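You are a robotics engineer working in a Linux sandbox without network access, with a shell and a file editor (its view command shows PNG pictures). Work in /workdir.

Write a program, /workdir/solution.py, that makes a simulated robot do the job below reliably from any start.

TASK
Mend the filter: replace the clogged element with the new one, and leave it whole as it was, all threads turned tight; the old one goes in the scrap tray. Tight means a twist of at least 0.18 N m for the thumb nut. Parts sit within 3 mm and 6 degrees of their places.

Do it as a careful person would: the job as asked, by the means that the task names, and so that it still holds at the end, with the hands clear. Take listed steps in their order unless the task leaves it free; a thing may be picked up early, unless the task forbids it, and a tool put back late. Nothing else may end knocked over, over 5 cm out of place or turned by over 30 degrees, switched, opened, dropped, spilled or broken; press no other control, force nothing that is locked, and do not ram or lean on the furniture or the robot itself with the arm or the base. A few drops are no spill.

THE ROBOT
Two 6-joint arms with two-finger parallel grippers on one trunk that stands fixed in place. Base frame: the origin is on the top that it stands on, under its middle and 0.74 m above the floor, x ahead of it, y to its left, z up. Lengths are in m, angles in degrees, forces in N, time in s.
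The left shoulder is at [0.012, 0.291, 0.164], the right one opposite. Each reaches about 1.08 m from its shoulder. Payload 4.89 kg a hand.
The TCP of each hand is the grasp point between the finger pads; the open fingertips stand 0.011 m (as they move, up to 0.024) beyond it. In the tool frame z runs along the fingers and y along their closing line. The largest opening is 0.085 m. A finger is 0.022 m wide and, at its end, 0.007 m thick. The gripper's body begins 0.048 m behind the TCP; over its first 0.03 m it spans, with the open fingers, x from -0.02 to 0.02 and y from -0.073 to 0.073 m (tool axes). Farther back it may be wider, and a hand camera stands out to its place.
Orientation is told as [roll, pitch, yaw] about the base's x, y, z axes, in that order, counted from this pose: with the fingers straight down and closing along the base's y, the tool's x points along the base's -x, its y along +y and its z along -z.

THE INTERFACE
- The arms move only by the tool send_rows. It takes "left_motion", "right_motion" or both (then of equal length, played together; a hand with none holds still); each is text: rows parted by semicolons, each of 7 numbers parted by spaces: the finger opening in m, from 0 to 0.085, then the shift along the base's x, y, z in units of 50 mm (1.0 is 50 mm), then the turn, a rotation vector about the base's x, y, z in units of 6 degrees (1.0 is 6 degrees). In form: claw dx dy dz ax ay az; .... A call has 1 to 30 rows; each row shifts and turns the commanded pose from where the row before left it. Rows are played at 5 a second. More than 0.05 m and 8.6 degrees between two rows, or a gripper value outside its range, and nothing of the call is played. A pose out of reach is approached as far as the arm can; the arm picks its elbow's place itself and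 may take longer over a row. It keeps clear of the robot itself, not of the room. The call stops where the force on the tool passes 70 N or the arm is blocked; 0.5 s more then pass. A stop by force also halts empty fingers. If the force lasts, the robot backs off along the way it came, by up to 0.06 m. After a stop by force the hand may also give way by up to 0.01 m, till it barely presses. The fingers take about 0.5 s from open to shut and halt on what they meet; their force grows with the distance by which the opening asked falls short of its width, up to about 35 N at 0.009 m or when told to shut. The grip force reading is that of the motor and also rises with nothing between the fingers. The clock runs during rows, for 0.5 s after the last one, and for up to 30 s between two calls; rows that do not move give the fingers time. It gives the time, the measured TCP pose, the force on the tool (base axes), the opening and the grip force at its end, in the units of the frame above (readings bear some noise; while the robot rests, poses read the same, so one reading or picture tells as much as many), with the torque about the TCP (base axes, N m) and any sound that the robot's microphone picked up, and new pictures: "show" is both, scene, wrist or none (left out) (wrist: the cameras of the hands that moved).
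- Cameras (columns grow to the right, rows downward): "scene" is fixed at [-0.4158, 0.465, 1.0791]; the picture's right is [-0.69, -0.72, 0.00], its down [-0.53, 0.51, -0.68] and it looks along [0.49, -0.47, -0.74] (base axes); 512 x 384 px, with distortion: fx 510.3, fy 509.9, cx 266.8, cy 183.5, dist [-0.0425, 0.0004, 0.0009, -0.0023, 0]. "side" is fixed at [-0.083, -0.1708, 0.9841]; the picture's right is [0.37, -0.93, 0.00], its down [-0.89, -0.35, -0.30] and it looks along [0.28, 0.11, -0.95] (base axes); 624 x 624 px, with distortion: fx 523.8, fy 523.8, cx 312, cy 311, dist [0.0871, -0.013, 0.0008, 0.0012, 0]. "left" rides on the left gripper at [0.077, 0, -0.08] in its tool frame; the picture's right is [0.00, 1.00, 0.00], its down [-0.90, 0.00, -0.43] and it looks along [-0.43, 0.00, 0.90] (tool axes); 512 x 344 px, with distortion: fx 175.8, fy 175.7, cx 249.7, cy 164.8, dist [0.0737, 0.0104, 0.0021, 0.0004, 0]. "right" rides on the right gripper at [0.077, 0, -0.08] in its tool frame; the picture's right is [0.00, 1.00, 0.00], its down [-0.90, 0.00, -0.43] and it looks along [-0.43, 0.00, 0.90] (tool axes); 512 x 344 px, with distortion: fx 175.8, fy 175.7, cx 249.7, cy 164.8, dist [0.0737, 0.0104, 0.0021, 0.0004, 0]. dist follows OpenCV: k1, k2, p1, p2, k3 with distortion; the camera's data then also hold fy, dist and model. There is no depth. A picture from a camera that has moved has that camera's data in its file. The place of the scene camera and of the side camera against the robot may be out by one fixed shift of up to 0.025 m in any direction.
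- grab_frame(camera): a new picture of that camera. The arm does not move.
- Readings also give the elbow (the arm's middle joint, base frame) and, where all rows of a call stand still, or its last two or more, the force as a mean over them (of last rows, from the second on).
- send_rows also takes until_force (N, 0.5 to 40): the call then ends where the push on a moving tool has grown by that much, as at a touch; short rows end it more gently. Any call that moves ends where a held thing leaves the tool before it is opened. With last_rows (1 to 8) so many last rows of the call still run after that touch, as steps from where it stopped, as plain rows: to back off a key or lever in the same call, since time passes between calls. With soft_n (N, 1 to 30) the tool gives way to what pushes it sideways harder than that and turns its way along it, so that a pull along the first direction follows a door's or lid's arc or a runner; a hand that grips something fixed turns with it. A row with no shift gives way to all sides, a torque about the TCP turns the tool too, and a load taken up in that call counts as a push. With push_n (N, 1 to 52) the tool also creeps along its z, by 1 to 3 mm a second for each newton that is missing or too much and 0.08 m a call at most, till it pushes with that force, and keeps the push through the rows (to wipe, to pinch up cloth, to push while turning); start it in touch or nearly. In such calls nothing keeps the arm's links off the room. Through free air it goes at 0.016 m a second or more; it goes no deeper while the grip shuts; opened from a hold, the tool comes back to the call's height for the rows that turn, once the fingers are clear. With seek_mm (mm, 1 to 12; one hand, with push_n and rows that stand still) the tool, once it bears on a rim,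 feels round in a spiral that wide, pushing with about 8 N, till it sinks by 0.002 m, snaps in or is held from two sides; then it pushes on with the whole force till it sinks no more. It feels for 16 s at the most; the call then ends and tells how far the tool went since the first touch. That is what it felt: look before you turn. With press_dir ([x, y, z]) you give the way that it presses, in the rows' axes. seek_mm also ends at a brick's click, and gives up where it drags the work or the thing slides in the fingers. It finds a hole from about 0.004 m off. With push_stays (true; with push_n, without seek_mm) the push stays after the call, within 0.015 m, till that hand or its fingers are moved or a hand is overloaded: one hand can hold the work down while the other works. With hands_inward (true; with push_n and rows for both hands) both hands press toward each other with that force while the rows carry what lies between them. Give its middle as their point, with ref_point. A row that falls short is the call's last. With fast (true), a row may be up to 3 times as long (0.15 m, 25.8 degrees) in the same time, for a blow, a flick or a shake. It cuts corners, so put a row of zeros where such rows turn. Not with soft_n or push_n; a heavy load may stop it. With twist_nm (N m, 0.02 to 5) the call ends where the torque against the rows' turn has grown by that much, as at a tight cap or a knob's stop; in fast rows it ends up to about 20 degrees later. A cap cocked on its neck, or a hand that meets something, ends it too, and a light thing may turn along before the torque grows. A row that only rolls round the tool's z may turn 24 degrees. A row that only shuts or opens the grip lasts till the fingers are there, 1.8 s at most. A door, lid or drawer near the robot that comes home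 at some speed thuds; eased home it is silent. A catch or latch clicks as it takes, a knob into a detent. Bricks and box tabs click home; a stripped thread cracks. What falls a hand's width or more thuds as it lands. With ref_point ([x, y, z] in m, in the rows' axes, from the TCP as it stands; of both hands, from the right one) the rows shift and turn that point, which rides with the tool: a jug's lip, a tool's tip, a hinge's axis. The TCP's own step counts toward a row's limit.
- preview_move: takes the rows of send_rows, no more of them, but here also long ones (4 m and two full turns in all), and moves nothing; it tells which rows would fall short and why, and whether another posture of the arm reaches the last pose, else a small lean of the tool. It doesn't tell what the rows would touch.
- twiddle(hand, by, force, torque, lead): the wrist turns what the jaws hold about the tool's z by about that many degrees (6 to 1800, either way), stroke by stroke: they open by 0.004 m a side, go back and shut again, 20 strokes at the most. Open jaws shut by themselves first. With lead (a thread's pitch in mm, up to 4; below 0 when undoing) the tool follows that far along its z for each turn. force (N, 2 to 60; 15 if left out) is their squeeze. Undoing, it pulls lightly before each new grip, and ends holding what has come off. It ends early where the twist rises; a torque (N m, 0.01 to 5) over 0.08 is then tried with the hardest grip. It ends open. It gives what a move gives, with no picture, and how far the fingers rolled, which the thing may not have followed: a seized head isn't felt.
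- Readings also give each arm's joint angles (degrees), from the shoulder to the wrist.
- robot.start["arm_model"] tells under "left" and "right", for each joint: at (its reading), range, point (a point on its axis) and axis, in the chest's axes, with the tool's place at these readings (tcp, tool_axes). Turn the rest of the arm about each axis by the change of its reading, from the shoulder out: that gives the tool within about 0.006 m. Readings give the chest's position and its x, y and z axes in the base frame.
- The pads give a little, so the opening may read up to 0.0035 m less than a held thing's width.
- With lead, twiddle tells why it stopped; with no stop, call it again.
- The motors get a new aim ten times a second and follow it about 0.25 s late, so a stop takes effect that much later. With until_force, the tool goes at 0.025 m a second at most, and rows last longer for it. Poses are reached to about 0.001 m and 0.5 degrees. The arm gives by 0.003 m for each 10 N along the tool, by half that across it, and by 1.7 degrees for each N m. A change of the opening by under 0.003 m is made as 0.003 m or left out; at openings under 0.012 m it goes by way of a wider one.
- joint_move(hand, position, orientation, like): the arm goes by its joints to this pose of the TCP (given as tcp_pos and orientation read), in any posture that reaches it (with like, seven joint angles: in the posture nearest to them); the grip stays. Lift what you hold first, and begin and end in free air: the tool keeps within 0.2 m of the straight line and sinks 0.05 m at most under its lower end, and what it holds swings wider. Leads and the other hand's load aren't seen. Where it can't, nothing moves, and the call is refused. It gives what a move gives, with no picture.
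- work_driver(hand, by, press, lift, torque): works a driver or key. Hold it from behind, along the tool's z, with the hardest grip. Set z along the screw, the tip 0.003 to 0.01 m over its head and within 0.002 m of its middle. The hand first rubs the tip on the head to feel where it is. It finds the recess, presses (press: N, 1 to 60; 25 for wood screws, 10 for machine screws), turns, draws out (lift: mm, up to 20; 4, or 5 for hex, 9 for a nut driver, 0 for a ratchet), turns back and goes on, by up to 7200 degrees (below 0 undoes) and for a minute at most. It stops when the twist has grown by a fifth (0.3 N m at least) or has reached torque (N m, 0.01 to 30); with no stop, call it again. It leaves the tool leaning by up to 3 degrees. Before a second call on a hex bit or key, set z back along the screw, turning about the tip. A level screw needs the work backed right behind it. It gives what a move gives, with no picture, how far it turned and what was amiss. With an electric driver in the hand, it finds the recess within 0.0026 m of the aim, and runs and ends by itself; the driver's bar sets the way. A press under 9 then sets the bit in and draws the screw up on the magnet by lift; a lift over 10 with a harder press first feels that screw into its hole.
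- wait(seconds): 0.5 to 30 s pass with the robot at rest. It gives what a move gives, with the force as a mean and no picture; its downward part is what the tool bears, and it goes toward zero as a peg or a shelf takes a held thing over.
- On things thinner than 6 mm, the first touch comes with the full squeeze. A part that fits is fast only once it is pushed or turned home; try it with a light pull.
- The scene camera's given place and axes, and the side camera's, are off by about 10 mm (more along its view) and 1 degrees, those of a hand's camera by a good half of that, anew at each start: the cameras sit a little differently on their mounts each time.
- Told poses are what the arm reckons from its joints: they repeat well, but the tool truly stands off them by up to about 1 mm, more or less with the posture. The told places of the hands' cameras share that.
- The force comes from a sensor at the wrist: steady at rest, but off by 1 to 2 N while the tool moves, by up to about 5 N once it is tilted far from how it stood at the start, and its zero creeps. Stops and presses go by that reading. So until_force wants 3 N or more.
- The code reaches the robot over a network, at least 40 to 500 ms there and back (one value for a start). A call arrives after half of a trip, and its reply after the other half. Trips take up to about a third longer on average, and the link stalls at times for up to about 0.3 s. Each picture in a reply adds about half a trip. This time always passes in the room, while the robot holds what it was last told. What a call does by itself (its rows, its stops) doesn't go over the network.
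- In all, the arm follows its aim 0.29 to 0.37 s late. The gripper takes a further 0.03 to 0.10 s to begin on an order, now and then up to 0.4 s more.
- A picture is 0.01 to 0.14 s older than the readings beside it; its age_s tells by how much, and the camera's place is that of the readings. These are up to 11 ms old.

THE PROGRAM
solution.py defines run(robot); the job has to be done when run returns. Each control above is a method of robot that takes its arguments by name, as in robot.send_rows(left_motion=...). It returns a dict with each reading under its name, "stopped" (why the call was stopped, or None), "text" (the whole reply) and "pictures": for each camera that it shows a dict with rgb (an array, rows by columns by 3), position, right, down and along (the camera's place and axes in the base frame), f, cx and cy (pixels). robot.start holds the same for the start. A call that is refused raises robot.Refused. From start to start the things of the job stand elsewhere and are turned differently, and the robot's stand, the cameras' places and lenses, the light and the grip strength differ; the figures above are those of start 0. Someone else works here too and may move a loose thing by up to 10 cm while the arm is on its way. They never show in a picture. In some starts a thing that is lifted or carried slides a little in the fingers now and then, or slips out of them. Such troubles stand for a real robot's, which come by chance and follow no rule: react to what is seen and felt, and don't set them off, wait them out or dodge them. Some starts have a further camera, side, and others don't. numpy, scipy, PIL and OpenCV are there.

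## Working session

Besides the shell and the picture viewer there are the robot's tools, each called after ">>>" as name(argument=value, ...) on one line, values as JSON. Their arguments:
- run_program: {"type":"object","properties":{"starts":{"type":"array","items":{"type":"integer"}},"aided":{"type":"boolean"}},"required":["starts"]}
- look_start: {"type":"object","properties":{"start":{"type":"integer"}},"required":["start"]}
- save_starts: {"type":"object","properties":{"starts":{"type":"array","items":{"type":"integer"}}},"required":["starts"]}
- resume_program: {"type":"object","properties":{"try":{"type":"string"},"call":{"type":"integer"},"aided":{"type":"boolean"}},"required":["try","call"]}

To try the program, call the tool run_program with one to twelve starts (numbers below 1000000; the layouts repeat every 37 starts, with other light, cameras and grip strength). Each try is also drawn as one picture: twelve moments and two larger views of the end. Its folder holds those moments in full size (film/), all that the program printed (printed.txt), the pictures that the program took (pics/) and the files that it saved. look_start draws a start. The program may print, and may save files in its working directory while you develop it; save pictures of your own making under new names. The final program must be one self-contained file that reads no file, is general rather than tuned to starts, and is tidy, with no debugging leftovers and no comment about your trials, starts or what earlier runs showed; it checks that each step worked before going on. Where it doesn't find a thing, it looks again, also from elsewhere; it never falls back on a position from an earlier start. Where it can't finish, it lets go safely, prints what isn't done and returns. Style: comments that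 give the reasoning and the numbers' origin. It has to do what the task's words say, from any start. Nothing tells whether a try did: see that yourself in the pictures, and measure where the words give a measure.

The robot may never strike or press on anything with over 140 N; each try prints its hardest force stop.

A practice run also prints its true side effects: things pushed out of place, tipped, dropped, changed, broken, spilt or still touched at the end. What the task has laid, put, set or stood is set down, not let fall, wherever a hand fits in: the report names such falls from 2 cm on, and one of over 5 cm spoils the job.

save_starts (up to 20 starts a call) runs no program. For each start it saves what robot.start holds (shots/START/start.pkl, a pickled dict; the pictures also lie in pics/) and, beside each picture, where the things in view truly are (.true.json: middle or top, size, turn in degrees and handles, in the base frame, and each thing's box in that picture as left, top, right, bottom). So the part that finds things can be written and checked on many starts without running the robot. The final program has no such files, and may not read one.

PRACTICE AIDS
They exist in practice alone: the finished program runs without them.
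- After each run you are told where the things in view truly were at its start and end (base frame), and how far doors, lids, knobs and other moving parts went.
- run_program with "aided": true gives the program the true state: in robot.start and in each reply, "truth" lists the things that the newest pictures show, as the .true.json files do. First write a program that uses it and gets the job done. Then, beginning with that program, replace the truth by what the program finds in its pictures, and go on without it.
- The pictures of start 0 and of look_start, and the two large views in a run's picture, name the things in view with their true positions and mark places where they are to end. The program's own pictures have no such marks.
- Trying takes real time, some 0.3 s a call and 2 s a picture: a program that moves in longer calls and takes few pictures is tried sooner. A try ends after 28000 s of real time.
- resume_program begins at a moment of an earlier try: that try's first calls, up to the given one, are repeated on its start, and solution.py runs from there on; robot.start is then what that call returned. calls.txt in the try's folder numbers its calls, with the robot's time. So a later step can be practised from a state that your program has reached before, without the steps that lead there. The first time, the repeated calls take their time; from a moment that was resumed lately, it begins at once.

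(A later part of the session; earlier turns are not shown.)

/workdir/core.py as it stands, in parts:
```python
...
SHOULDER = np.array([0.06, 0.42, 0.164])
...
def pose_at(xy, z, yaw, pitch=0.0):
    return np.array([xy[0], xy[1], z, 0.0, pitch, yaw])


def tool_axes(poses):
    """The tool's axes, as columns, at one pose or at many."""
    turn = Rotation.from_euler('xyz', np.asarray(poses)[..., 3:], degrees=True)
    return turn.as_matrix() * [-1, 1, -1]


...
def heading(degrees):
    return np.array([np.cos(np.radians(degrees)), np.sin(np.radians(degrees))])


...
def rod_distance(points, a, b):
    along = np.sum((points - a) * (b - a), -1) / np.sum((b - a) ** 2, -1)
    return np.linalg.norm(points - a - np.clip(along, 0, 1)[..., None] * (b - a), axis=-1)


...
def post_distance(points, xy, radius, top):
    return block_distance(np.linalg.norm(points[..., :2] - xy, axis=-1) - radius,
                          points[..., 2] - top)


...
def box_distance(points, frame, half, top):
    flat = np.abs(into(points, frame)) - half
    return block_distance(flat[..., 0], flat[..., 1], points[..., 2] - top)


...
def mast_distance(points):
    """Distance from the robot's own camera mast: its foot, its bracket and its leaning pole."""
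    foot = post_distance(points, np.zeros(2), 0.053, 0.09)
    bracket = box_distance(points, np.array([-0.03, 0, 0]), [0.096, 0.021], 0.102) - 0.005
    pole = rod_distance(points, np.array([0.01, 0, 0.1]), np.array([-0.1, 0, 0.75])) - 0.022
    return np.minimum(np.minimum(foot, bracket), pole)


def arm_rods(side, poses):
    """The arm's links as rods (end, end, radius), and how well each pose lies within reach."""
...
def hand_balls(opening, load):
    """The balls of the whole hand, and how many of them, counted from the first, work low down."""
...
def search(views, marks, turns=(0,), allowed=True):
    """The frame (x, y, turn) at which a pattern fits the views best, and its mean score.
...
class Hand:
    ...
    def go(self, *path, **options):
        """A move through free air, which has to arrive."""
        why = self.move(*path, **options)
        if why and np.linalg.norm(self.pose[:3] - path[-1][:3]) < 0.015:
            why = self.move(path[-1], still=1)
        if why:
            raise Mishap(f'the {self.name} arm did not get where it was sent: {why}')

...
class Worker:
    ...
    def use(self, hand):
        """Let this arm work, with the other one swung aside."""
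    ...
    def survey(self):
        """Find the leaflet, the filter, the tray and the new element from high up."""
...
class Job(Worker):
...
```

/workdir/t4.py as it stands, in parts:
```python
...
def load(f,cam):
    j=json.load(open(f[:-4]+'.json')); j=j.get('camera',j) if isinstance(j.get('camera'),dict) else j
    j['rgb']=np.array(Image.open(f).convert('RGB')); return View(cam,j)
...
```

```bash
cd /workdir; cat > /tmp/w.py <<'EOF'
import sys; sys.path.insert(0,'/workdir')
import os; os.chdir('/tmp')
from core import *
import pickle
def back(side,p):
    rods,w=arm_rods(side,np.array([p],float))
    return min(float(min(a[0,0],b[0,0])-r) for a,b,r in rods[2:5]) if w[0] else np.nan
ys=np.arange(-0.26,0.01,0.03)
for z in (0.1,0.28,0.36,0.42):
    print('z',z,'  y',ys.round(2))
    for x in (0.05,0.1,0.16,0.19,0.22,0.25,0.28,0.31):
        print('  x',x,[int(1000*np.nan_to_num(back(-1,[x,y,z,0,0,120]))) for y in ys])
foot = SHOULDER[:2] * [1, -1]
bearings = np.arange(-54, 91, 12)
radii = np.interp(bearings, [-54, -30, 20, 70], [0.32, 0.3, 0.3, 0.45])
heights = np.interp(bearings, [-54, 0], [0.4, 0.5])
way = np.array([pose_at(foot + r * heading(-a), z, -(a - 36)) for a, r, z in zip(bearings, radii, heights)])
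print([(p[:2].round(2).tolist(),int(1000*back(-1,p))) for p in way])
for s in (0,1,6,17):
    st=pickle.load(open(f'/workdir/shots/{s}/start.pkl','rb'))
    print(s,st['left_tcp_pos'],st['right_tcp_pos'],st['left_elbow'],st['right_elbow'])
EOF
python3 /tmp/w.py; python3 -c "
from PIL import Image
import glob
fs=['shots/6/pics/000_scene.png','shots/17/pics/000_scene.png']
fs=[f for s in (6,17) for f in sorted(glob.glob(f'shots/{s}/pics/*.png')) if 'scene' in f or 'right' in f]
print(fs)
W=Image.new('RGB',(1024,768))
for i,f in enumerate(fs): W.paste(Image.open(f),(512*(i%2),384*(i//2)))
W.save('v/a.png')"; for d in runs/*start{6,17,43,54,117,128}; do echo $d $(grep -h "^survey" $d/log.txt | head -1) $(grep -c leant $d/log.txt); done
```

```text
z 0.1   y [-0.26 -0.23 -0.2  -0.17 -0.14 -0.11 -0.08 -0.05 -0.02  0.01]
  x 0.05 [-409, -344, -290, -248, -216, -192, -174, -160, -149, -140]
  x 0.1 [-420, -367, -312, -265, -228, -199, -177, -159, -144, -133]
  x 0.16 [-377, -338, -294, -254, -219, -190, -166, -147, -131, -118]
  x 0.19 [-342, -309, -272, -237, -205, -178, -156, -137, -121, -108]
  x 0.22 [-302, -275, -245, -214, -187, -163, -142, -124, -109, -101]
  x 0.25 [-259, -238, -214, -189, -166, -144, -126, -109, -95, -97]
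  x 0.28 [-216, -200, -181, -161, -142, -124, -107, -93, -88, -92]
  x 0.31 [-175, -163, -149, -133, -117, -102, -87, -77, -83, -88]
z 0.28   y [-0.26 -0.23 -0.2  -0.17 -0.14 -0.11 -0.08 -0.05 -0.02  0.01]
  x 0.05 [-386, -337, -298, -267, -241, -220, -202, -187, -175, -164]
  x 0.1 [-395, -361, -325, -292, -262, -237, -215, -196, -180, -166]
  x 0.16 [-366, -348, -321, -293, -265, -239, -216, -195, -177, -160]
  x 0.19 [-345, -331, -309, -284, -258, -233, -211, -190, -171, -154]
  x 0.22 [-321, -310, -292, -269, -246, -223, -201, -181, -163, -146]
  x 0.25 [-295, -286, -270, -251, -230, -209, -189, -169, -152, -135]
  x 0.28 [-268, -260, -247, -230, -211, -192, -173, -155, -138, -122]
  x 0.31 [-239, -232, -221, -206, -190, -173, -155, -139, -122, -107]
z 0.36   y [-0.26 -0.23 -0.2  -0.17 -0.14 -0.11 -0.08 -0.05 -0.02  0.01]
  x 0.05 [-368, -324, -289, -261, -237, -218, -202, -188, -176, -165]
  x 0.1 [-374, -345, -313, -283, -257, -234, -214, -196, -181, -167]
  x 0.16 [-346, -332, -310, -285, -260, -237, -215, -196, -178, -163]
  x 0.19 [-327, -317, -298, -276, -253, -231, -210, -191, -173, -157]
  x 0.22 [-306, -298, -282, -263, -243, -222, -202, -183, -165, -149]
  x 0.25 [-282, -276, -263, -247, -228, -209, -190, -172, -155, -138]
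  x 0.28 [-258, -252, -241, -227, -210, -193, -175, -158, -142, -126]
  x 0.31 [-232, -227, -218, -205, -190, -175, -158, -142, -126, -111]
z 0.42   y [-0.26 -0.23 -0.2  -0.17 -0.14 -0.11 -0.08 -0.05 -0.02  0.01]
  x 0.05 [-351, -311, -278, -252, -231, -213, -197, -184, -173, -163]
  x 0.1 [-355, -329, -300, -273, -248, -227, -208, -192, -177, -164]
  x 0.16 [-327, -315, -295, -272, -250, -229, -209, -191, -174, -159]
  x 0.19 [-308, -300, -284, -264, -243, -223, -204, -185, -168, -153]
  x 0.22 [-288, -282, -268, -251, -233, -214, -195, -177, -160, -145]
  x 0.25 [-266, -261, -250, -235, -218, -201, -183, -166, -150, -134]
  x 0.28 [-242, -238, -229, -216, -201, -185, -169, -152, -137, -121]
  x 0.31 [-218, -214, -206, -195, -182, -167, -152, -137, -121, -106]
[([0.25, -0.16], -236), ([0.29, -0.21], -225), ([0.32, -0.27], -202), ([0.35, -0.33], -180), ([0.36, -0.39], -158), ([0.36, -0.45], -134), ([0.35, -0.51], -108), ([0.35, -0.58], -69), ([0.33, -0.66], -33), ([0.3, -0.75], -5), ([0.24, -0.82], 12), ([0.15, -0.86], -13), ([0.06, -0.87], -81)]
0 [0.457, 0.1284, 0.321] [0.4899, -0.2735, 0.3249] [0.042, 0.4189, 0.5889] [0.002, -0.415, 0.5851]
1 [0.386, 0.2764, 0.3664] [0.3834, -0.2822, 0.3667] [-0.0991, 0.418, 0.558] [-0.1031, -0.4152, 0.556]
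6 [0.5472, 0.1254, 0.328] [0.6182, -0.4581, 0.3062] [0.1171, 0.395, 0.5848] [0.1128, -0.4301, 0.586]
17 [0.4633, 0.1039, 0.3719] [0.5403, -0.3079, 0.3812] [0.0599, 0.412, 0.589] [0.044, -0.4121, 0.589]
['shots/6/pics/000_right.png', 'shots/6/pics/000_scene.png', 'shots/17/pics/000_right.png', 'shots/17/pics/000_scene.png']
runs/011_start6
runs/027_start6 survey [-7.30e-02 -7.30e-02 1.84e+02] [ 0.103 -0.04 10. ] [ 0.089 0.154 -80. ] [ 0.188 -0.177 0. ] [0.29 0.4 0.65 0.78] 1
runs/*start17
runs/016_start43
runs/017_start54
runs/021_start117 0
runs/026_start128 0grep: runs/011_start6/log.txt: No such file or directory
grep: runs/011_start6/log.txt: No such file or directory
grep: runs/*start17/log.txt: No such file or directory
grep: runs/*start17/log.txt: No such file or directory
grep: runs/016_start43/log.txt: No such file or directory
grep: runs/016_start43/log.txt: No such file or directory
grep: runs/017_start54/log.txt: No such file or directory
grep: runs/017_start54/log.txt: No such file or directory
```

View /workdir/v/a.png

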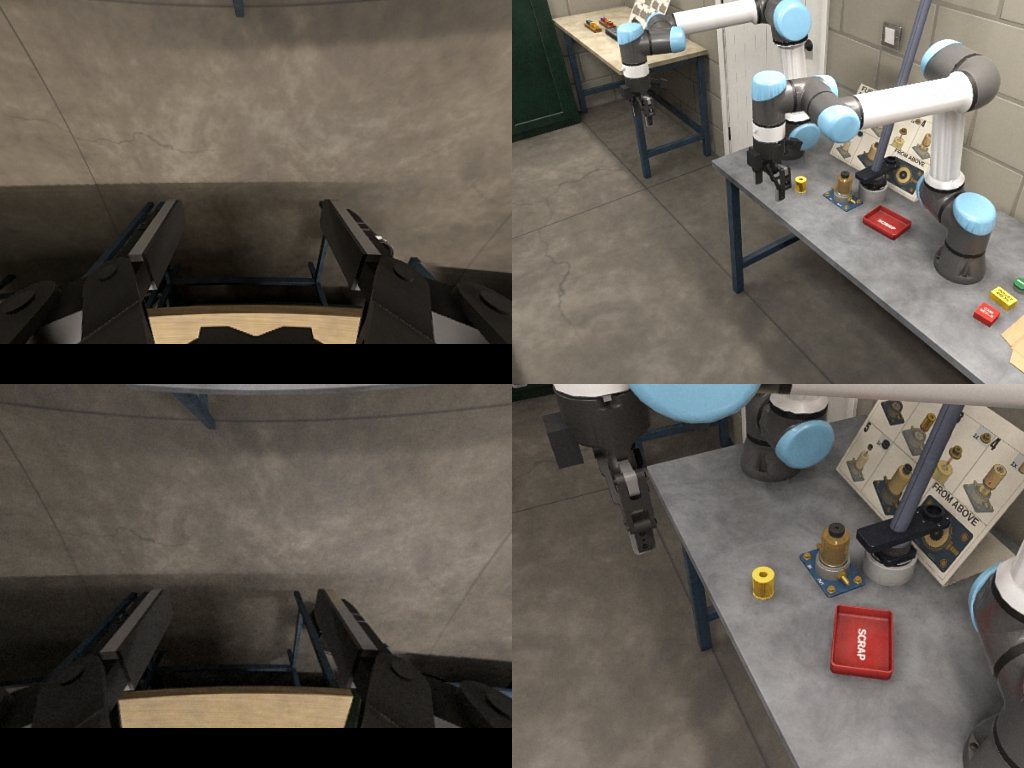

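```bash
cd /workdir; grep -h leant runs/027_start6/log.txt | cut -c1-200; grep "^survey\|^merit" runs/034_start149/log.txt; sed -n '/MISHAP the spring seat does not stand/,$p' runs/034_start149/log.txt | cut -c1-230 | head -44; grep -n "fell\|short" runs/034_start149/calls.txt | head -5 | cut -c1-300; tail -5 runs/034_start149/calls.txt | cut -c1-200
```

```text
    l 331.0 [159.1, 0.7, 279.8] [0.3, -0.4, -180.0] err [-0.9, 0.7, -0.2] F [-0.4, -0.5, 0.0] Tz 0.01 op 0.0585  the left upper arm leant on something, up to 51 N hardest press of base, trunk or arm s
survey [0.128 0.118 6.   ] [  0.096   0.041 -10.   ] [  0.194  -0.221 -90.   ] [0.059 0.173 0.   ] [0.37 0.35 0.66 0.82]
merit left 3 [-5.6, 26.7]
merit right 3 [64.3, -37.1]
MISHAP the spring seat does not stand where it should
    l 514.0 [96.7, -236.6, 112.3] [-0.1, 0.1, -189.9] err [0.2, -0.1, 0.5] F [0.5, -0.2, 0.0] Tz 0.02 op 0.0376 
    l 515.2 [96.6, -236.7, 112.3] [-0.1, 0.1, -189.9] err [0.0, -0.2, 0.3] F [0.4, 0.2, -0.1] Tz 0.01 op 0.0564 
  travel [21.9, 19.9] 0.0 19.9 [[96.6, -236.5, 112.0], [96.6, -236.5, 112.0], [96.6, -236.5, 70.0]]
    l 517.8 [96.3, -236.4, 69.9] [-0.2, 0.1, -229.8] err [-0.3, 0.1, -0.1] F [0.5, -0.2, 0.1] Tz 0.02 op 0.0564 
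  travel [19.9, 19.8] 0.0 19.8 [[96.5, -236.5, 70.0], [96.5, -236.5, 70.0], [96.6, -236.5, 70.0]]
    l 521.6 [96.4, -236.5, 69.8] [-0.1, 0.1, -149.9] err [-0.2, 0.0, -0.2] F [0.7, -0.2, 0.2] Tz 0.0 op 0.0564 
  travel [19.7, 26.9] 0.0 19.7 [[96.5, -236.5, 69.9], [96.5, -236.5, 70.0], [96.6, -236.5, 70.0]]
    l 525.3 [96.5, -236.5, 70.2] [0.0, 0.1, -69.9] err [-0.1, 0.0, 0.2] F [0.3, 0.0, 0.2] Tz 0.01 op 0.0564 
examine spring seat [96.6, -236.5] [75.6, -230.1, 8.2] [ 0.86 -0.09 -0.51] 0.22
  travel [27.0, 77.7] 0.0 27.0 [[96.5, -236.5, 70.1], [96.5, -236.5, 280.0], [160.0, 0.0, 280.0]]
    l 531.8 [159.4, -0.5, 279.6] [-0.3, -0.1, -180.1] err [-0.6, -0.5, -0.4] F [0.4, -0.4, -0.3] Tz 0.01 op 0.0564 
search spring seat left 0 [90.6, -290.2, 7.4] 0.93
  travel [77.6, 72.9] 0.0 72.9 [[159.8, -0.2, 279.8], [159.8, -0.2, 280.0], [160.0, 140.0, 280.0]]
    l 534.7 [159.8, 139.9, 279.9] [-0.1, -0.1, -180.0] err [-0.2, -0.1, -0.1] F [0.4, -0.2, -0.2] Tz 0.01 op 0.0564 
search spring seat left 0.14 [88.2, -294.7, 9.4] 0.84
  travel [72.9, 95.7] 0.0 72.9 [[159.9, 140.0, 280.0], [159.9, 140.0, 280.0], [160.0, -140.0, 280.0]]
    l 538.3 [159.5, -139.5, 280.0] [-0.3, -0.1, -180.0] err [-0.5, 0.5, 0.0] F [0.9, 0.6, -0.2] Tz 0.01 op 0.0564 
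search spring seat left -0.14 [18.0, 54.3, 11.2] 0.51
  travel [95.7, 77.7] 0.0 77.7 [[159.8, -139.8, 280.0], [160.0, 0.0, 280.0]]
    l 541.1 [159.8, -0.2, 280.4] [-0.1, -0.1, -180.0] err [-0.2, -0.2, 0.4] F [0.3, -0.3, -0.5] Tz 0.0 op 0.0564 
search spring seat left 0 [90.8, -290.2, 7.5] 0.93
  travel [77.8, 72.9] 0.0 72.9 [[159.9, -0.1, 280.2], [160.0, 140.0, 280.2], [160.0, 140.0, 280.0]]
    l 544.1 [159.9, 139.8, 279.9] [-0.2, -0.1, -180.0] err [-0.1, -0.2, -0.1] F [0.9, -0.3, -0.2] Tz 0.0 op 0.0564 
search spring seat left 0.14 [88.8, -294.6, 9.4] 0.85
  travel [72.9, 95.7] 0.0 72.9 [[160.0, 139.9, 280.0], [160.0, 139.9, 280.0], [160.0, -140.0, 280.0]]
    l 547.7 [160.0, -140.7, 279.5] [-0.3, -0.1, -180.1] err [0.0, -0.7, -0.5] F [1.0, 0.6, -0.4] Tz 0.02 op 0.0564 
search spring seat left -0.14 [91.1, -294.5, 6.5] 0.98
  travel [95.7, 77.7] 0.0 77.7 [[160.0, -140.3, 279.8], [160.0, -140.3, 280.0], [160.0, 0.0, 280.0]]
    l 550.6 [160.1, -0.2, 280.2] [-0.1, -0.1, -180.0] err [0.1, -0.2, 0.2] F [0.4, -0.5, -0.2] Tz 0.02 op 0.0564 
search spring seat left 0 [101.3, -272.0, 11.1] 0.42
    l 552.5 [160.1, -0.2, 280.2] [-0.2, -0.1, -180.0] err [0.1, -0.1, 0.1] F [0.4, -0.4, -0.5] Tz 0.02 op 0.0564 
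  travel [77.7, 14.7] 0.0 14.7 [[160.0, -0.1, 280.1], [157.6, -11.4, 280.1], [155.1, -22.7, 238.8], [152.7, -34.1, 238.8], [150.3, -45.4, 203.3], [140.5, -90.7, 203.3], [138.0, -102.0, 172.1], [133.1, -124.7, 172.1], [130.7, -136.
    l 559.5 [101.4, -271.1, 70.2] [-0.2, -0.1, -139.8] err [0.1, 0.9, 0.2] F [0.6, 0.5, -0.5] Tz 0.01 op 0.0564 
  travel [15.0, 14.7] 0.0 14.7 [[101.3, -271.6, 70.1], [101.3, -272.0, 70.1], [101.3, -272.0, 70.0]]
    l 562.0 [102.2, -271.7, 70.0] [-0.1, -0.1, -110.0] err [0.9, 0.3, 0.0] F [0.6, 0.0, -0.3] Tz 0.01 op 0.0564 
  travel [14.9, 14.5] 0.0 14.5 [[101.7, -271.9, 70.0], [101.3, -272.0, 70.0]]
    l 564.5 [101.1, -272.4, 69.9] [-0.1, -0.1, -70.2] err [-0.2, -0.4, -0.1] F [0.6, 0.2, -0.4] Tz 0.03 op 0.0564 
examine spring seat [101.3, -272.0] [87.9, -298.5, 7.2] [0.05 0.06 1.  ] 0.99
  travel [14.4, 77.7] 0.0 14.4 [[101.2, -272.1, 70.0], [111.0, -226.8, 70.0], [113.5, -215.4, 72.0], [115.9, -204.1, 88.7], [118.4, -192.8, 103.3], [123.3, -170.1, 103.3], [125.7, -158.7, 78.3], [128.2, -147.4, 88.7], [130.6, -136
    l 574.6 [158.7, -0.6, 280.3] [-0.1, 0.2, -179.7] err [-1.3, -0.6, 0.3] F [0.2, -0.2, -0.5] Tz 0.0 op 0.0564 
tray False [0.5, 4.4] 0.86
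  travel [78.0, 82.0] 0.0 78.0 [[159.3, -0.2, 280.1], [159.3, -0.2, 360.0], [190.0, 170.0, 360.0]]
    l 582.1 [190.6, 169.9, 359.9] [-0.2, 0.1, -89.9] err [0.6, -0.1, -0.1] F [0.3, -0.2, -0.4] Tz 0.01 op 0.0564 
355 704.6 s grab_frame
356 706.2 s send_rows
357 707.3 s send_rows
358 708.6 s send_rows
359 713.4 s send_rows
```

```bash
cd /workdir; grep -B3 -A3 leant runs/027_start6/log.txt | cut -c1-330; grep -h "side effects\|leant" runs/027_start6/printed.txt | cut -c1-200; echo; sed -n '/^examine spring seat \[101.3/,$p' runs/034_start149/log.txt | sed -n '7,52p' | cut -c1-250
```

```text
        true clogged element [0.089, 0.155, 0.028] 140.0 0
tray False [1.8, -1.7] 0.71
  travel [32.2, 104.0] 9.2 2 [[90.1, 154.5, 102.0], [90.1, 154.5, 280.0], [160.0, 0.0, 280.0]]
    l 331.0 [159.1, 0.7, 279.8] [0.3, -0.4, -180.0] err [-0.9, 0.7, -0.2] F [-0.4, -0.5, 0.0] Tz 0.01 op 0.0585  the left upper arm leant on something, up to 51 N hardest press of base, trunk or arm so far: 50 N
        true new element [0.188, -0.173, 0.024] -34.0 0
        true spring seat [0.191, 0.04, 0.006] 140.0 0
        true filter bowl [0.083, -0.152, 0.032] 140.0 0

    l 584.7 [345.8, 327.2, 466.7] [0.0, 0.1, -54.1] err [0.5, -0.1, 0.0] F [0.1, 0.0, -0.6] Tz 0.01 op 0.0564 
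    r 592.9 [189.2, -170.2, 360.1] [-0.5, -0.1, 90.0] err [-0.8, -0.2, 0.1] F [0.6, 0.2, 0.1] Tz 0.02 op 0.058 
set right spring seat right [83.4, -290.7, 27.7] [  0.  35. 120.] 0.03 [35.  0.] [304.5, -159.8, 27.7] [  0.  35. -60.]
set right spring seat right [85.6, -289.8, 27.7] [  0.  35. 105.] 0.03 [35.  0.] [304.5, -159.8, 27.7] [  0.  35. -60.]
set right spring seat right [87.9, -283.8, 27.7] [ 0. 35. 90.] 0.03 [35.  0.] [307.4, -152.8, 27.7] [  0.  35. -60.]
set right spring seat right [84.1, -284.3, 27.7] [  0.  35. 105.] 0.03 [35.  0.] [307.4, -152.8, 27.7] [  0.  35. -60.]
set right spring seat right [80.5, -285.8, 27.7] [  0.  35. 120.] 0.03 [35.  0.] [307.4, -152.8, 27.7] [  0.  35. -60.]
set right spring seat right [87.9, -289.5, 27.7] [ 0. 35. 90.] 0.03 [35.  0.] [304.5, -159.8, 27.7] [  0.  35. -60.]
set right spring seat right [87.0, -295.4, 27.7] [  0.  35. 105.] 0.03 [35.  0.] [301.6, -154.8, 27.7] [  0.  35. -60.]
set right spring seat right [91.7, -284.3, 27.7] [ 0. 35. 75.] 0.03 [35.  0.] [307.4, -152.8, 27.7] [  0.  35. -60.]
  travel [84.7, 84.6] 0.0 84.6 [[189.7, -170.1, 360.0], [190.0, -170.0, 360.0], [190.0, -170.0, 360.0]]
    r 601.1 [189.5, -170.2, 360.3] [-0.3, -0.1, 90.0] err [-0.5, -0.2, 0.3] F [0.7, 0.0, -0.1] Tz 0.02 op 0.058 
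    r 609.1 [60.0, -868.8, 500.3] [-0.1, -0.1, -53.9] err [-0.0, 1.2, 0.3] F [0.3, -0.6, 0.2] Tz 0.02 op 0.058 
    l 611.8 [189.7, 170.2, 359.3] [-0.1, 0.1, -89.8] err [-0.3, 0.2, -0.7] F [0.8, 0.1, -0.5] Tz 0.02 op 0.0564 
set right spring seat left [87.9, -293.2, 28.0] [  0. -20. -90.] 0.03 [-20.   0.] [55.9, 216.5, 28.0] [  0. -20.  40.]
    l 613.7 [190.0, 170.2, 359.6] [-0.2, 0.1, -89.8] err [0.1, 0.1, -0.1] F [1.1, 0.1, -0.4] Tz 0.01 op 0.0485 
  travel [82.6, 14.4] 0.0 14.4 [[189.9, 170.1, 359.7], [87.9, -293.2, 359.7], [87.9, -293.2, 78.0]]
    l 619.0 [88.4, -293.0, 78.3] [0.0, -20.0, -89.8] err [0.5, 0.2, 0.3] F [0.1, -0.2, 0.3] Tz 0.01 op 0.0485 
    l 620.0 [88.2, -293.5, 58.3] [0.0, -20.1, -89.8] err [0.3, -0.3, 0.3] F [0.2, 0.0, -0.3] Tz 0.02 op 0.0485 
    l 624.1 [88.0, -293.5, 27.7] [0.0, -20.1, -89.8] err [0.1, -0.3, -0.3] F [-0.4, 0.2, -0.1] Tz 0.05 op 0.0485 {'until_force': 6}
    l 626.0 [87.8, -293.6, 29.5] [0.0, -20.1, -89.8] err [-0.1, -0.3, 1.6] F [-0.6, 1.0, 3.7] Tz 0.02 op 0.0181 
    l 627.8 [88.0, -293.6, 42.9] [0.0, -20.1, -89.8] err [0.1, -0.3, 0.0] F [-0.1, 0.1, -1.1] Tz 0.01 op 0.0181 {'until_force': 15}
  travel [11.4, 15.0] 102.0 11.1 [[88.0, -293.4, 42.9], [104.6, -225.7, 42.9], [107.4, -214.4, 51.2], [110.1, -203.1, 61.6], [115.7, -180.6, 61.6], [118.4, -169.3, 76.2], [135.1, -101.6, 76.2], [137.8, -90.3, 95.0], [143.4, -67.7, 95.0], [146.1, -56.
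    l 653.3 [56.7, 216.7, 42.9] [-0.1, -20.0, 40.0] err [0.8, 0.2, -0.1] F [0.8, 0.0, -1.2] Tz 0.05 op 0.0177 
    l 656.0 [56.5, 216.2, 29.5] [-0.1, -19.9, 40.0] err [0.6, -0.3, 9.5] F [0.9, 0.1, -0.1] Tz 0.06 op 0.0177 {'until_force': 4} stopped in row 9 (left hand): the force on the tool changed by as much as was asked; the commanded pose now lies on the r
stand spring seat True 1.5
    l 657.3 [56.5, 216.2, 29.5] [-0.1, -19.9, 40.0] err [0.0, 0.0, 0.0] F [0.8, 0.4, -0.7] Tz 0.05 op 0.0369 
    l 659.2 [56.3, 216.7, 79.4] [-0.1, -19.9, 40.0] err [-0.2, 0.5, -0.1] F [1.1, 0.1, -1.5] Tz 0.05 op 0.0369 
    l 660.5 [56.3, 216.7, 79.3] [-0.1, -19.9, 40.0] err [-0.1, 0.3, -0.2] F [1.0, 0.2, -1.6] Tz 0.04 op 0.0557 
  travel [51.8, 11.1] 75.0 11.1 [[56.4, 216.4, 79.5], [56.4, 216.4, 155.0], [56.4, 216.4, 155.0], [110.0, 200.0, 155.0], [60.6, 219.6, 155.0], [60.6, 219.6, 80.0]]
    l 666.7 [61.2, 220.6, 153.7] [0.0, -0.3, -120.0] err [0.6, 1.0, 73.7] F [0.7, 0.1, -0.5] Tz 0.01 op 0.0557  left hand out of reach, approached as far as the arm can: row 26 (row 26: the arm would meet the robot's body; short by 0.036 m and 0.0 de
MISHAP the left arm did not get where it was sent: it fell short
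    l 669.5 [61.0, 220.4, 203.1] [-0.1, 0.1, -119.9] err [-0.2, -0.2, -0.6] F [0.3, -0.1, -0.7] Tz 0.01 op 0.056 
    l 670.6 [61.0, 220.4, 203.1] [-0.1, 0.1, -119.9] err [-0.1, -0.1, -0.4] F [0.3, 0.5, -0.8] Tz 0.0 op 0.056 
  travel [41.4, 11.3] 0.0 11.3 [[61.1, 220.5, 203.5], [61.0, 220.4, 203.5], [61.0, 220.4, 80.0]]
    l 673.1 [61.2, 220.3, 139.1] [-0.2, 0.1, -160.0] err [0.2, -0.1, 59.1] F [0.5, 0.0, -0.1] Tz 0.03 op 0.0557  left hand out of reach, approached as far as the arm can: row 8 (row 8: the arm would meet the robot's body; short by 0.028 m and 0.0 deg
MISHAP the left arm did not get where it was sent: it fell short
    l 675.8 [60.9, 220.3, 189.1] [0.0, 0.2, -160.0] err [-0.3, 0.0, 0.0] F [0.4, 0.5, -0.8] Tz 0.0 op 0.056 
    l 676.9 [60.9, 220.3, 189.1] [0.0, 0.2, -160.0] err [-0.2, 0.0, 0.0] F [0.6, 0.3, -0.8] Tz -0.01 op 0.056 
  travel [35.0, 36.2] 0.0 35.0 [[61.1, 220.3, 189.1], [60.9, 220.3, 189.1], [60.9, 220.3, 80.0]]
    l 680.0 [61.7, 220.6, 80.4] [0.3, 0.1, -209.9] err [0.8, 0.3, 0.4] F [0.4, 0.3, -0.6] Tz 0.03 op 0.0557 
  travel [36.0, 20.4] 0.0 20.4 [[61.2, 220.4, 80.2], [60.9, 220.3, 80.2], [60.9, 220.3, 80.0]]
    l 682.5 [60.8, 221.0, 79.4] [0.3, 0.1, -180.0] err [-0.1, 0.7, -0.6] F [0.6, 0.1, -0.6] Tz 0.04 op 0.0557 
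  travel [20.1, 10.1] 18.8 8.8 [[60.9, 220.6, 79.8], [60.9, 220.6, 98.8], [60.9, 220.3, 98.8], [60.9, 220.3, 80.0]]
    l 684.5 [61.0, 220.3, 98.5] [0.3, 0.1, -170.5] err [0.1, 0.0, 18.5] F [0.2, 0.4, -0.9] Tz -0.01 op 0.0557  left hand out of reach, approached as far as the arm can: row 3 (row 3: the arm would meet the robot's body; short by 0.0 m and 6.0 degrees
MISHAP the left arm did not get where it was sent: it fell short
```

```bash
cd /workdir; cat > /tmp/w.py <<'EOF'
import sys,re,glob; sys.path.insert(0,'/workdir')
import os; os.chdir('/tmp')
from core import *
def own(side,p,op):
    poses=np.array([p],float)
    rods,w=arm_rods(side,poses)
    balls,low=hand_balls(op,None)
    hand = poses[:, None, :3] + np.einsum('nij,bj->nbi', tool_axes(poses), balls[:, :3])
    out=[]
    for k,(a,b,r) in enumerate(rods[:6]):
        g=(rod_distance(hand,a[:,None],b[:,None])-r-balls[:,3])[0]
        out.append((int(1000*g.min()),int(g.argmin()-len(balls))))
    a,b,r=rods[7]; pts=np.linspace(a[0],b[0],9)
    wr=[int(1000*(rod_distance(pts,a2[0],b2[0])-r-r2).min()) for a2,b2,r2 in rods[:4]]
    md=int(1000*(mast_distance(hand[0])-balls[:,3]).min())
    return out,wr,md
seen=set()
for f in sorted(glob.glob('/workdir/runs/0[23]*/log.txt')):
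    for l in open(f):
        if "meet the robot" in l:
            m=re.match(r'\s+([lr]) [\d.]+ (\[.*?\]) (\[.*?\]) .* op ([\d.]+)',l)
            p=np.r_[np.array(eval(m.group(2)))/1000,eval(m.group(3))]
            key=tuple((p[:3]*100).round())
            if key in seen: continue
            seen.add(key)
            print(f.split('/')[3],m.group(1),p.round(3).tolist(),own(1 if m.group(1)=='l' else -1,p,float(m.group(4))))
EOF
python3 /tmp/w.py
```

```text
028_start4 r [0.006, -0.068, 0.11, 0.3, 0.1, 101.9] ([(177, -2), (166, -2), (177, -2), (422, -2), (103, -1), (62, -1)], [247, 227, 235, 366], 18)
030_start21 l [-0.008, 0.242, 0.14, 0.2, 0.2, -196.7] ([(58, -4), (24, -5), (38, -4), (408, -3), (132, -1), (109, -1)], [87, 47, 55, 389], 152)
032_start27 r [0.053, -0.13, 0.077, 0.1, 29.5, 109.1] ([(167, -2), (168, -2), (186, -2), (382, -2), (75, -2), (53, -1)], [224, 215, 226, 383], 47)
034_start149 l [0.061, 0.221, 0.154, 0.0, -0.3, -120.0] ([(50, -2), (28, -5), (37, -5), (399, -3), (101, -1), (78, -1)], [99, 63, 71, 389], 164)
034_start149 l [0.061, 0.22, 0.139, -0.2, 0.1, -160.0] ([(71, -4), (29, -4), (40, -4), (407, -3), (120, -1), (99, -1)], [96, 59, 67, 388], 144)
034_start149 l [0.061, 0.22, 0.098, 0.3, 0.1, -170.5] ([(64, -3), (25, -3), (37, -3), (426, -3), (127, -1), (105, -1)], [90, 45, 53, 384], 125)
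034_start149 l [0.06, 0.22, 0.08, 0.0, -0.1, -170.6] ([(65, -3), (25, -3), (37, -3), (434, -3), (127, -1), (105, -1)], [91, 44, 52, 382], 119)
```

```bash
cd /workdir; cat > f_probe.py <<'EOF'


def run(robot):
    import re
    job = Job(robot)
    job.survey()
    hand = job.hands[0]
    job.use(hand)
    other = job.hands[1].pose.copy()
    rng = np.random.default_rng(1)
    hand.go(pose_at([0.2, 0.05], 0.2, -140), still=1)
    data = []
    for kind in ['own'] * 160 + ['mast'] * 260 + ['other'] * 100:
        op = rng.choice([0.02, 0.037, 0.056, 0.071])
        pitch = rng.choice([0, 0, 0, 0, -20, 20, 35, -35])
        yaw = -rng.uniform(20, 250)
        z = rng.uniform(0.02, 0.2)
        if kind == 'own':
            a = rng.uniform(-125, -50); end = np.array([0.06, 0.42]) + 0.14 * heading(a); start = np.array([0.06, 0.42]) + 0.30 * heading(a)
        elif kind == 'other':
            a = rng.uniform(40, 120); end = np.array([0.06, -0.42]) + 0.06 * heading(a); start = np.array([0.06, -0.42]) + 0.24 * heading(a)
        else:
            a = rng.uniform(-90, 100); end = 0.04 * heading(a); start = 0.2 * heading(a)
        first = pose_at(start, z, yaw, pitch)
        way = [hand.aim, pose_at([0.22, start[1]], 0.2, yaw, pitch), first]
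        hand.grip = op
        lead = hand.rows(way, 0.5, 90)
        n = 30 - len(lead)
        poses = np.linspace(first, pose_at(end, z, yaw, pitch), n + 1)
        rows = lead + hand.rows(list(poses), 0.5, 90)
        text = robot.preview_move(left_motion=';'.join(rows))['text']
        data.append((kind, op, len(lead), poses, other, text))
    pickle.dump(data, open('probe.pkl', 'wb'))
    for d in data[:3]: print(d[-1][:500])
EOF
cat core.py f_probe.py > solution.py
```

```text
(no output)
```

>>> run_program(starts=[0])

```text
start 0: the program ran to its end; ended at 56 s after 531 calls; force stops 0; side effects: none; picture: runs/035_start0/film.png
truly, at the start (base frame, m): new element middle [0.076, 0.121, 0.024], turned -176.0 degrees; spring seat middle [0.145, -0.01, 0.086], turned -90.0 degrees; filter bowl middle [0.145, -0.01, 0.064], turned -90.0 degrees; thumb nut middle [0.145, -0.01, 0.104], turned -90.0 degrees; clogged element middle [0.145, -0.01, 0.056], turned -90.0 degrees; scrap tray top [0.07, -0.176, 0.004], turned -112.0 degrees; filter leaflet middle [0.389, -0.018, 0.133], turned -84.0 degrees
truly, at the end (base frame, m): new element middle [0.076, 0.121, 0.024], turned -176.0 degrees; spring seat middle [0.145, -0.01, 0.086], turned -90.0 degrees; filter bowl middle [0.145, -0.01, 0.064], turned -90.0 degrees; thumb nut middle [0.145, -0.01, 0.104], turned -90.0 degrees; clogged element middle [0.145, -0.01, 0.056], turned -90.0 degrees; scrap tray top [0.07, -0.176, 0.004], turned -112.0 degrees; filter leaflet middle [0.389, -0.018, 0.133], turned -84.0 degrees; scrap tray middle [0.07, -0.176, 0.013], turned -112.0 degrees; light switch rocker middle [0.534, 0.2, 0.453], turned to 7.0 degrees (shut -7.0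, open 7.0)
truly, parts that move: light switch rocker turns from -7 (shut) to 7 (open) degrees: 7 at the start, 7 to 7 on the way, 7 at the end
left hand would fall short: row 2, 3, 4, 5, 6, 7, 8, 9, 10, 11, 12, 13, 14, 15, 16, 17, 18, 19, 20, 21, 22, 23, 24, 25, 26, 27, 28, 29, 30 (row 2: joint 6 at its end (1 is at the shoulder); short by 0.036 m and 27.0 degrees; no clear posture reaches the last pose from here; it does with the tool turned by [4.0, 14.0, 4.0] degrees about the base axes)
left hand would fall short: row 21, 22, 23, 24, 25, 26, 27, 28, 29, 30 (row 21: the arm would meet the robot's body; short by 0.007 m and 0.0 degrees; no clear posture reaches the last pose from here; it does with the tool turned by [27.0, -14.0, 0.0] degrees about the base axes)
left hand would fall short: row 21, 22, 23, 24, 25, 26, 27, 28, 29, 30 (row 21: the arm would meet the robot's body; short by 0.008 m and 0.0 degrees; no clear posture reaches the last pose from here; it does with the tool turned by [27.0, 10.0, 7.0] degrees about the base axes)
```

```bash
cd /workdir; cp core.py solution.py; cat > /tmp/w.py <<'EOF'
import sys,re,glob; sys.path.insert(0,'/workdir')
import os; os.chdir('/tmp')
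from core import *
D=pickle.load(open('/workdir/runs/035_start0/probe.pkl','rb'))
def gaps(p,op,other):
    poses=np.array([p],float)
    rods,w=arm_rods(1,poses)
    balls,low=hand_balls(op,None)
    hand = (poses[:, None, :3] + np.einsum('nij,bj->nbi', tool_axes(poses), balls[:, :3]))[0]
    groups={'fing':(hand[:low],balls[:low,3]),'link':(hand[low:-2],balls[low:-2,3]),'cam':(hand[-2:],balls[-2:,3])}
    for k,n in ((7,'wrist'),(6,'w2'),(5,'w1'),(4,'fore')):
        a,b,r=rods[k]; groups[n]=(np.linspace(a[0],b[0],9),r)
    bodies={}
    for k in range(3):
        a,b,r=rods[k]; bodies['own%d'%k]=lambda P,a=a,b=b,r=r: rod_distance(P,a[0],b[0])-r
    for k,(a,b,r) in enumerate(arm_rods(-1,other[None])[0][:5]):
        bodies['oth%d'%k]=lambda P,a=a,b=b,r=r: rod_distance(P,a[0],b[0])-r
    bodies['foot']=lambda P: post_distance(P, np.zeros(2), 0.053, 0.09)
    bodies['brk']=lambda P: box_distance(P, np.array([-0.03, 0, 0]), [0.096, 0.021], 0.102) - 0.005
    bodies['pole']=lambda P: rod_distance(P, np.array([0.01, 0, 0.1]), np.array([-0.1, 0, 0.75])) - 0.022
    return {(g,b):float((f(P)-r).min()) for g,(P,r) in groups.items() for b,f in bodies.items() if not (g=='fore' and b.startswith('own'))}
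import collections
R=collections.defaultdict(list); OK=collections.defaultdict(lambda:1); why=collections.Counter(); B=[]
for kind,op,n,poses,other,text in D:
    m=re.search(r'\(row (\d+): ([^;]*);',text)
    if not m: why[kind,'none']+=1; continue
    row=int(m.group(1))-n; why[kind,m.group(2)[:30],row>1]+=1
    if row>1 and 'body' in m.group(2):
        g=gaps(poses[row-1],op,other); k=min(g,key=g.get)
        R[kind,k].append(int(1000*g[k])); B.append((kind,op,poses[row-1],poses[row],other,g))
        for k in g: OK[k]=min(OK[k],g[k])
print(why)
for k in sorted(R): print(k,sorted(R[k]))
print({k:int(1000*v) for k,v in OK.items() if v<0.06})
pickle.dump(B,open('/tmp/B.pkl','wb'))
EOF
python3 /tmp/w.py
```

```text
Counter({('mast', "the arm would meet the robot's", True): 173, ('own', "the arm would meet the robot's", True): 108, ('other', 'the arm would meet the other a', True): 69, ('mast', 'joint 6 at its end (1 is at th', False): 40, ('mast', 'none'): 25, ('own', 'joint 6 at its end (1 is at th', False): 24, ('mast', "the arm would meet the robot's", False): 22, ('other', "the arm would meet the robot's", True): 21, ('own', "the arm would meet the robot's", False): 11, ('own', 'joint 6 at its end (1 is at th', True): 9, ('own', 'none'): 8, ('other', "the arm would meet the robot's", False): 8, ('other', 'joint 6 at its end (1 is at th', False): 2})
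('mast', ('cam', 'pole')) [-42, -40, -35, -35, -34, -34, -33, -33, -31, -29, -25, -22, -21, -21, -19]
('mast', ('fing', 'brk')) [-26, -25, -23, -23, -22, -22, -21, -18, -17, -16, -15, -14, -14, -13, -13, -12, -10, -10, -9, -5, -5, -5]
('mast', ('fing', 'foot')) [-24, -22, -22, -21, -1, -1, 0, 0]
('mast', ('fing', 'pole')) [-10, -5, 10]
('mast', ('link', 'brk')) [-31, -28, -24, -22, -21, -20, -19, -17, -16, -16, -15, -14, -14, -13, -12, -12, -2]
('mast', ('link', 'foot')) [-13, -6, -5, -4, 3]
('mast', ('link', 'pole')) [-28, -20, -18, -14, -13, -12, -12, -10, -10, -9, -9, -8, -8, -7, -7, -6, -6, -5, -4, -3, -3, -3, -2, -2, -2, -1, -1, -1, 0, 0, 1, 2, 3, 3, 3, 3, 5, 23]
('mast', ('w1', 'pole')) [16]
('mast', ('w2', 'pole')) [-36, -36, -32, -31, -30, -30, -28, -27, -25, -25, -21, -18, -17, -17, -16, -10, -10, -9, -8, -5, -1, -1, -1, 0, 0, 2, 2, 3, 3, 4, 14]
('mast', ('wrist', 'brk')) [-29, -29, -29, -26, -26, -23, -12, -11]
('mast', ('wrist', 'pole')) [-35, -29, -26, -20, -19, -15, -13, -11, -11, -11, -8, -8, -7, -7, -7, -7, -6, -6, -6, -5, -4, -1, 0, 0, 3]
('other', ('fing', 'oth0')) [26, 27, 35, 45]
('other', ('link', 'oth0')) [19, 20, 22, 26, 28, 28, 29, 31, 31, 41, 41, 47, 52]
('other', ('link', 'oth1')) [19, 41]
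('other', ('w2', 'pole')) [-24]
('other', ('wrist', 'oth2')) [32]
('own', ('cam', 'own0')) [19, 36, 49]
('own', ('cam', 'own1')) [-10, -7, -2, -1, 0, 0, 0, 1, 1, 2, 2, 2, 3, 3, 4, 4, 4, 5, 5, 7, 8, 10, 12, 12, 12, 14, 15, 17, 17, 23, 25, 30, 31, 35, 40]
('own', ('fing', 'own1')) [18, 19, 23, 25, 27, 29, 30, 37]
('own', ('link', 'own0')) [38, 43]
('own', ('link', 'own1')) [19, 19, 20, 20, 23, 23, 24, 24, 24, 25, 26, 27, 27, 28, 28, 29, 29, 29, 31, 31, 32, 33, 33, 35, 36, 36, 37, 39, 40, 42, 44, 47, 48, 49]
('own', ('w1', 'own0')) [28, 29, 29, 29, 29, 29, 30, 30, 30, 31, 31, 31, 31, 32, 32, 32, 32, 32, 32, 33, 33, 34, 35, 35]
('own', ('wrist', 'own1')) [31, 32]
{('fing', 'own0'): 41, ('fing', 'own1'): 18, ('fing', 'own2'): 29, ('fing', 'oth0'): 26, ('fing', 'foot'): -24, ('fing', 'brk'): -26, ('fing', 'pole'): -13, ('link', 'own0'): 33, ('link', 'own1'): 19, ('link', 'own2'): 34, ('link', 'oth0'): 19, ('link', 'oth1'): 19, ('link', 'oth2'): 36, ('link', 'foot'): -19, ('link', 'brk'): -31, ('link', 'pole'): -28, ('cam', 'own0'): 3, ('cam', 'own1'): -10, ('cam', 'own2'): 7, ('cam', 'oth0'): 45, ('cam', 'oth1'): 54, ('cam', 'foot'): -15, ('cam', 'brk'): -21, ('cam', 'pole'): -42, ('wrist', 'own0'): 48, ('wrist', 'own1'): 31, ('wrist', 'own2'): 40, ('wrist', 'oth0'): 33, ('wrist', 'oth1'): 29, ('wrist', 'oth2'): 32, ('wrist', 'foot'): -17, ('wrist', 'brk'): -29, ('wrist', 'pole'): -35, ('w2', 'own1'): 43, ('w2', 'own2'): 40, ('w2', 'oth0'): 45, ('w2', 'oth1'): 39, ('w2', 'oth2'): 35, ('w2', 'foot'): 47, ('w2', 'brk'): 38, ('w2', 'pole'): -36, ('w1', 'own0'): 28, ('w1', 'own1'): 43, ('w1', 'own2'): 40, ('w1', 'foot'): 47, ('w1', 'brk'): 38, ('w1', 'pole'): -35, ('fore', 'pole'): 47}
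```

```bash
cd /workdir; cat >> /tmp/w.py <<'EOF'
print('-----')
for kind in ('own','other'):
  rows=[]
  for k,op,n,poses,other,text in D:
    m=re.search(r'\(row (\d+): ([^;]*);',text)
    if k!=kind or not m or 'meet' not in m.group(2): continue
    row=int(m.group(1))-n
    if row<=1: continue
    p=poses[row-1]
    g=gaps(p,0.085,other)
    pre=kind[:3]
    f=lambda gs: int(1000*min(v for (a,b),v in g.items() if a in gs and b.startswith(pre)))
    rows.append((f(['fing','link']),f(['cam']),f(['wrist']),f(['w1','w2']),int(op*1000),int(1000*min(v for (a,b),v in g.items() if b in('pole','brk','foot')))))
  rows=np.array(rows)
  rows=rows[rows[:,5]>10]
  print(kind,len(rows))
  m=(rows[:,3]>36)
  for op in np.unique(rows[:,4]):
    r=rows[m&(rows[:,4]==op)]
    print(op,sorted([tuple(x) for x in r[:,:3].tolist()]))
EOF
python3 /tmp/w.py | sed -n '/-----/,$p'
```

```text
-----
own 108
20 [(17, 94, 33), (18, 51, 50), (19, 48, 55), (20, 84, 67), (23, 121, 48), (25, 40, 68), (25, 49, 70), (26, -10, 38), (26, 104, 31), (28, 65, 79), (28, 103, 37), (29, 49, 69), (30, 84, 66), (31, 35, 62), (33, -2, 43), (33, 36, 68), (33, 109, 32), (40, -7, 46), (60, 2, 61), (61, 1, 59), (86, 12, 74), (88, 17, 81), (99, 7, 77)]
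37 [(14, 31, 48), (17, 118, 48), (19, 96, 61), (20, 41, 65), (21, 15, 49), (21, 72, 62), (23, 1, 38), (24, 69, 56), (24, 101, 37), (26, 59, 74), (27, 99, 79), (30, 31, 58), (30, 47, 71), (33, 57, 70), (97, 12, 81)]
56 [(15, 58, 45), (15, 111, 44), (18, 42, 59), (18, 82, 67), (18, 85, 62), (20, 95, 41), (20, 96, 33), (22, 3, 42), (25, 64, 75), (29, 125, 64), (30, 65, 80), (31, 64, 67), (41, 0, 49), (58, 5, 65), (68, 4, 67), (70, 4, 64)]
71 [(15, 68, 63), (17, 96, 67), (18, 33, 57), (19, 45, 62), (21, 4, 36), (22, 10, 47), (25, 49, 71), (26, 23, 55), (26, 73, 80), (27, 113, 36), (27, 114, 65), (30, 90, 70), (32, 19, 56), (46, 0, 43), (49, -1, 60), (65, 0, 53), (71, 8, 70), (78, 2, 63), (89, 2, 70)]
other 89
20 [(8, 54, 40), (12, 9, 36), (14, 55, 50), (14, 84, 46), (14, 94, 43), (16, 72, 51), (18, 101, 25), (20, 36, 65), (20, 115, 62), (22, 45, 47), (22, 81, 45), (22, 84, 66), (35, 88, 21), (36, 103, 44), (40, 94, 15), (40, 104, 73), (41, 99, 24)]
37 [(4, 70, 48), (5, 79, 27), (7, 69, 10), (7, 97, 23), (8, 86, 46), (9, 97, 50), (13, 72, 35), (13, 86, 44), (14, 84, 29), (17, 88, 45), (17, 112, 40), (19, 50, 62), (23, 94, 41), (26, 108, 46), (30, 93, 19), (30, 132, 68), (34, 71, 57), (35, 110, 33), (36, 124, 57), (37, 120, 45), (42, 94, 28), (65, 6, 56)]
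56 [(4, 69, 47), (12, 60, 14), (12, 82, 21), (12, 86, 28), (12, 86, 51), (15, 112, 44), (16, 95, 20), (18, 114, 39), (21, 107, 28), (28, 117, 52), (38, 8, 44)]
71 [(4, 16, 32), (10, 54, 43), (10, 80, 32), (11, 86, 8), (12, 76, 42), (15, 82, 47), (15, 95, 62), (16, 93, 45), (17, 103, 49), (18, 94, 56), (21, 94, 43), (22, 103, 63), (22, 109, 54), (24, 60, 53), (24, 118, 67), (25, -4, 30), (25, 92, 14), (25, 133, 67), (27, 97, 47), (31, 126, 48), (35, 105, 71), (38, 95, 28)]
```

```bash
cd /workdir; cat t6.py; ls; python3 - <<'EOF'
import json,glob
for s in (1,6):
    f=sorted(glob.glob(f'shots/{s}/pics/*.true.json'))
    print(f); print(json.dumps(json.load(open(f[-1])))[:900])
EOF
```

```text
from ex import *
import time,sys
class R:
    start=pickle.load(open(sorted(glob.glob('shots/*/start.pkl'))[0],'rb'))
def job_of(e):
    j=Job(R); j.bench=e['bench']; j.bare=e['bare'].copy() if e['bare'] is not None else np.ones(GRID.shape[:2],bool); return j
if __name__=='__main__':
  for e in exams('runs/0*'):
    if e['id'] not in sys.argv[1:]: continue
    j=job_of(e); lie,fit=find_near(e['views'],e['part'],e['xy'],j.bench); j.bench.lies[e['part']]=lie
    t=time.time(); print(e['id'],e['part'].name,mm(lie[:3]),lie[3:].round(2))
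    for hand,pose,load,place in itertools.islice(j.plan_right(e["part"]),2):
        print('   ',hand.name,mm(pose[:3]),pose[4:].round(),mm(load.width),mm(j.room_down(hand,pose[None],load)),np.round(load.way_up()[:2]),mm(place[:3]),place[4:].round(),round(time.time()-t,1))
__pycache__
bench_see.py
build.sh
core.py
data.py
ex.py
f_carry.py
f_data.py
f_drop.py
f_probe.py
feas.py
geo.py
ih.sh
lib0.py
lib1.py
lie.py
log.txt
mont.py
pics
rs.sh
runs
shots
shots.py
solution.py
src
src_v1
src_v2
src_v3
start0
sub.py
t1.py
t10.py
t11.py
t12.py
t13.py
t14.py
t2.py
t3.py
t4.py
t5.py
t6.py
t7.py
t8.py
t9.py
tab.py
truth.py
tv.py
v
['shots/1/pics/000_left.true.json', 'shots/1/pics/000_right.true.json', 'shots/1/pics/000_scene.true.json', 'shots/1/pics/000_side.true.json']
{"time_s": 0.0, "things": [{"name": "new element", "centre": [0.055, 0.171, 0.024], "size": [0.04, 0.04, 0.048], "yaw": -44.0, "tilt": 0, "foot_top_z": [0.0, 0.048], "box": [153, 357, 183, 384]}, {"name": "spring seat", "centre": [0.095, 0.04, 0.086], "size": [0.03, 0.03, 0.012], "yaw": -90.0, "tilt": 0, "foot_top_z": [0.08, 0.092], "box": [236, 367, 253, 382]}, {"name": "filter bowl", "centre": [0.095, 0.04, 0.064], "size": [0.053, 0.053, 0.064], "yaw": -88.0, "tilt": 0, "foot_top_z": [0.032, 0.097], "box": [227, 356, 263, 391]}, {"name": "thumb nut", "centre": [0.095, 0.04, 0.104], "size": [0.03, 0.03, 0.015], "yaw": -88.0, "tilt": 0, "foot_top_z": [0.096, 0.111], "box": [232, 361, 252, 381]}, {"name": "clogged element", "centre": [0.095, 0.04, 0.056], "size": [0.04, 0.04, 0.048], "yaw": -90.0, "tilt": 0, "foot_top_z": [0.032, 0.08], "box": [231, 361, 259, 388]}, {"name": "scrap tray",
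['shots/6/pics/000_left.true.json', 'shots/6/pics/000_right.true.json', 'shots/6/pics/000_scene.true.json', 'shots/6/pics/000_side.true.json']
{"time_s": 0.0, "things": [{"name": "new element", "centre": [0.188, -0.173, 0.024], "size": [0.04, 0.04, 0.048], "yaw": -34.0, "tilt": 0, "foot_top_z": [0.0, 0.048], "box": [175, 342, 210, 381]}, {"name": "spring seat", "centre": [0.105, -0.04, 0.086], "size": [0.03, 0.03, 0.012], "yaw": 90.0, "tilt": 0, "foot_top_z": [0.08, 0.092], "box": [262, 262, 285, 276]}, {"name": "filter bowl", "centre": [0.105, -0.04, 0.064], "size": [0.053, 0.053, 0.064], "yaw": 90.0, "tilt": 0, "foot_top_z": [0.032, 0.097], "box": [254, 244, 295, 298]}, {"name": "thumb nut", "centre": [0.105, -0.04, 0.104], "size": [0.03, 0.03, 0.015], "yaw": 90.0, "tilt": 0, "foot_top_z": [0.096, 0.111], "box": [261, 245, 285, 270]}, {"name": "clogged element", "centre": [0.105, -0.04, 0.056], "size": [0.04, 0.04, 0.048], "yaw": 90.0, "tilt": 0, "foot_top_z": [0.032, 0.08], "box": [259, 257, 289, 294]}, {"name": "scrap tray"
```

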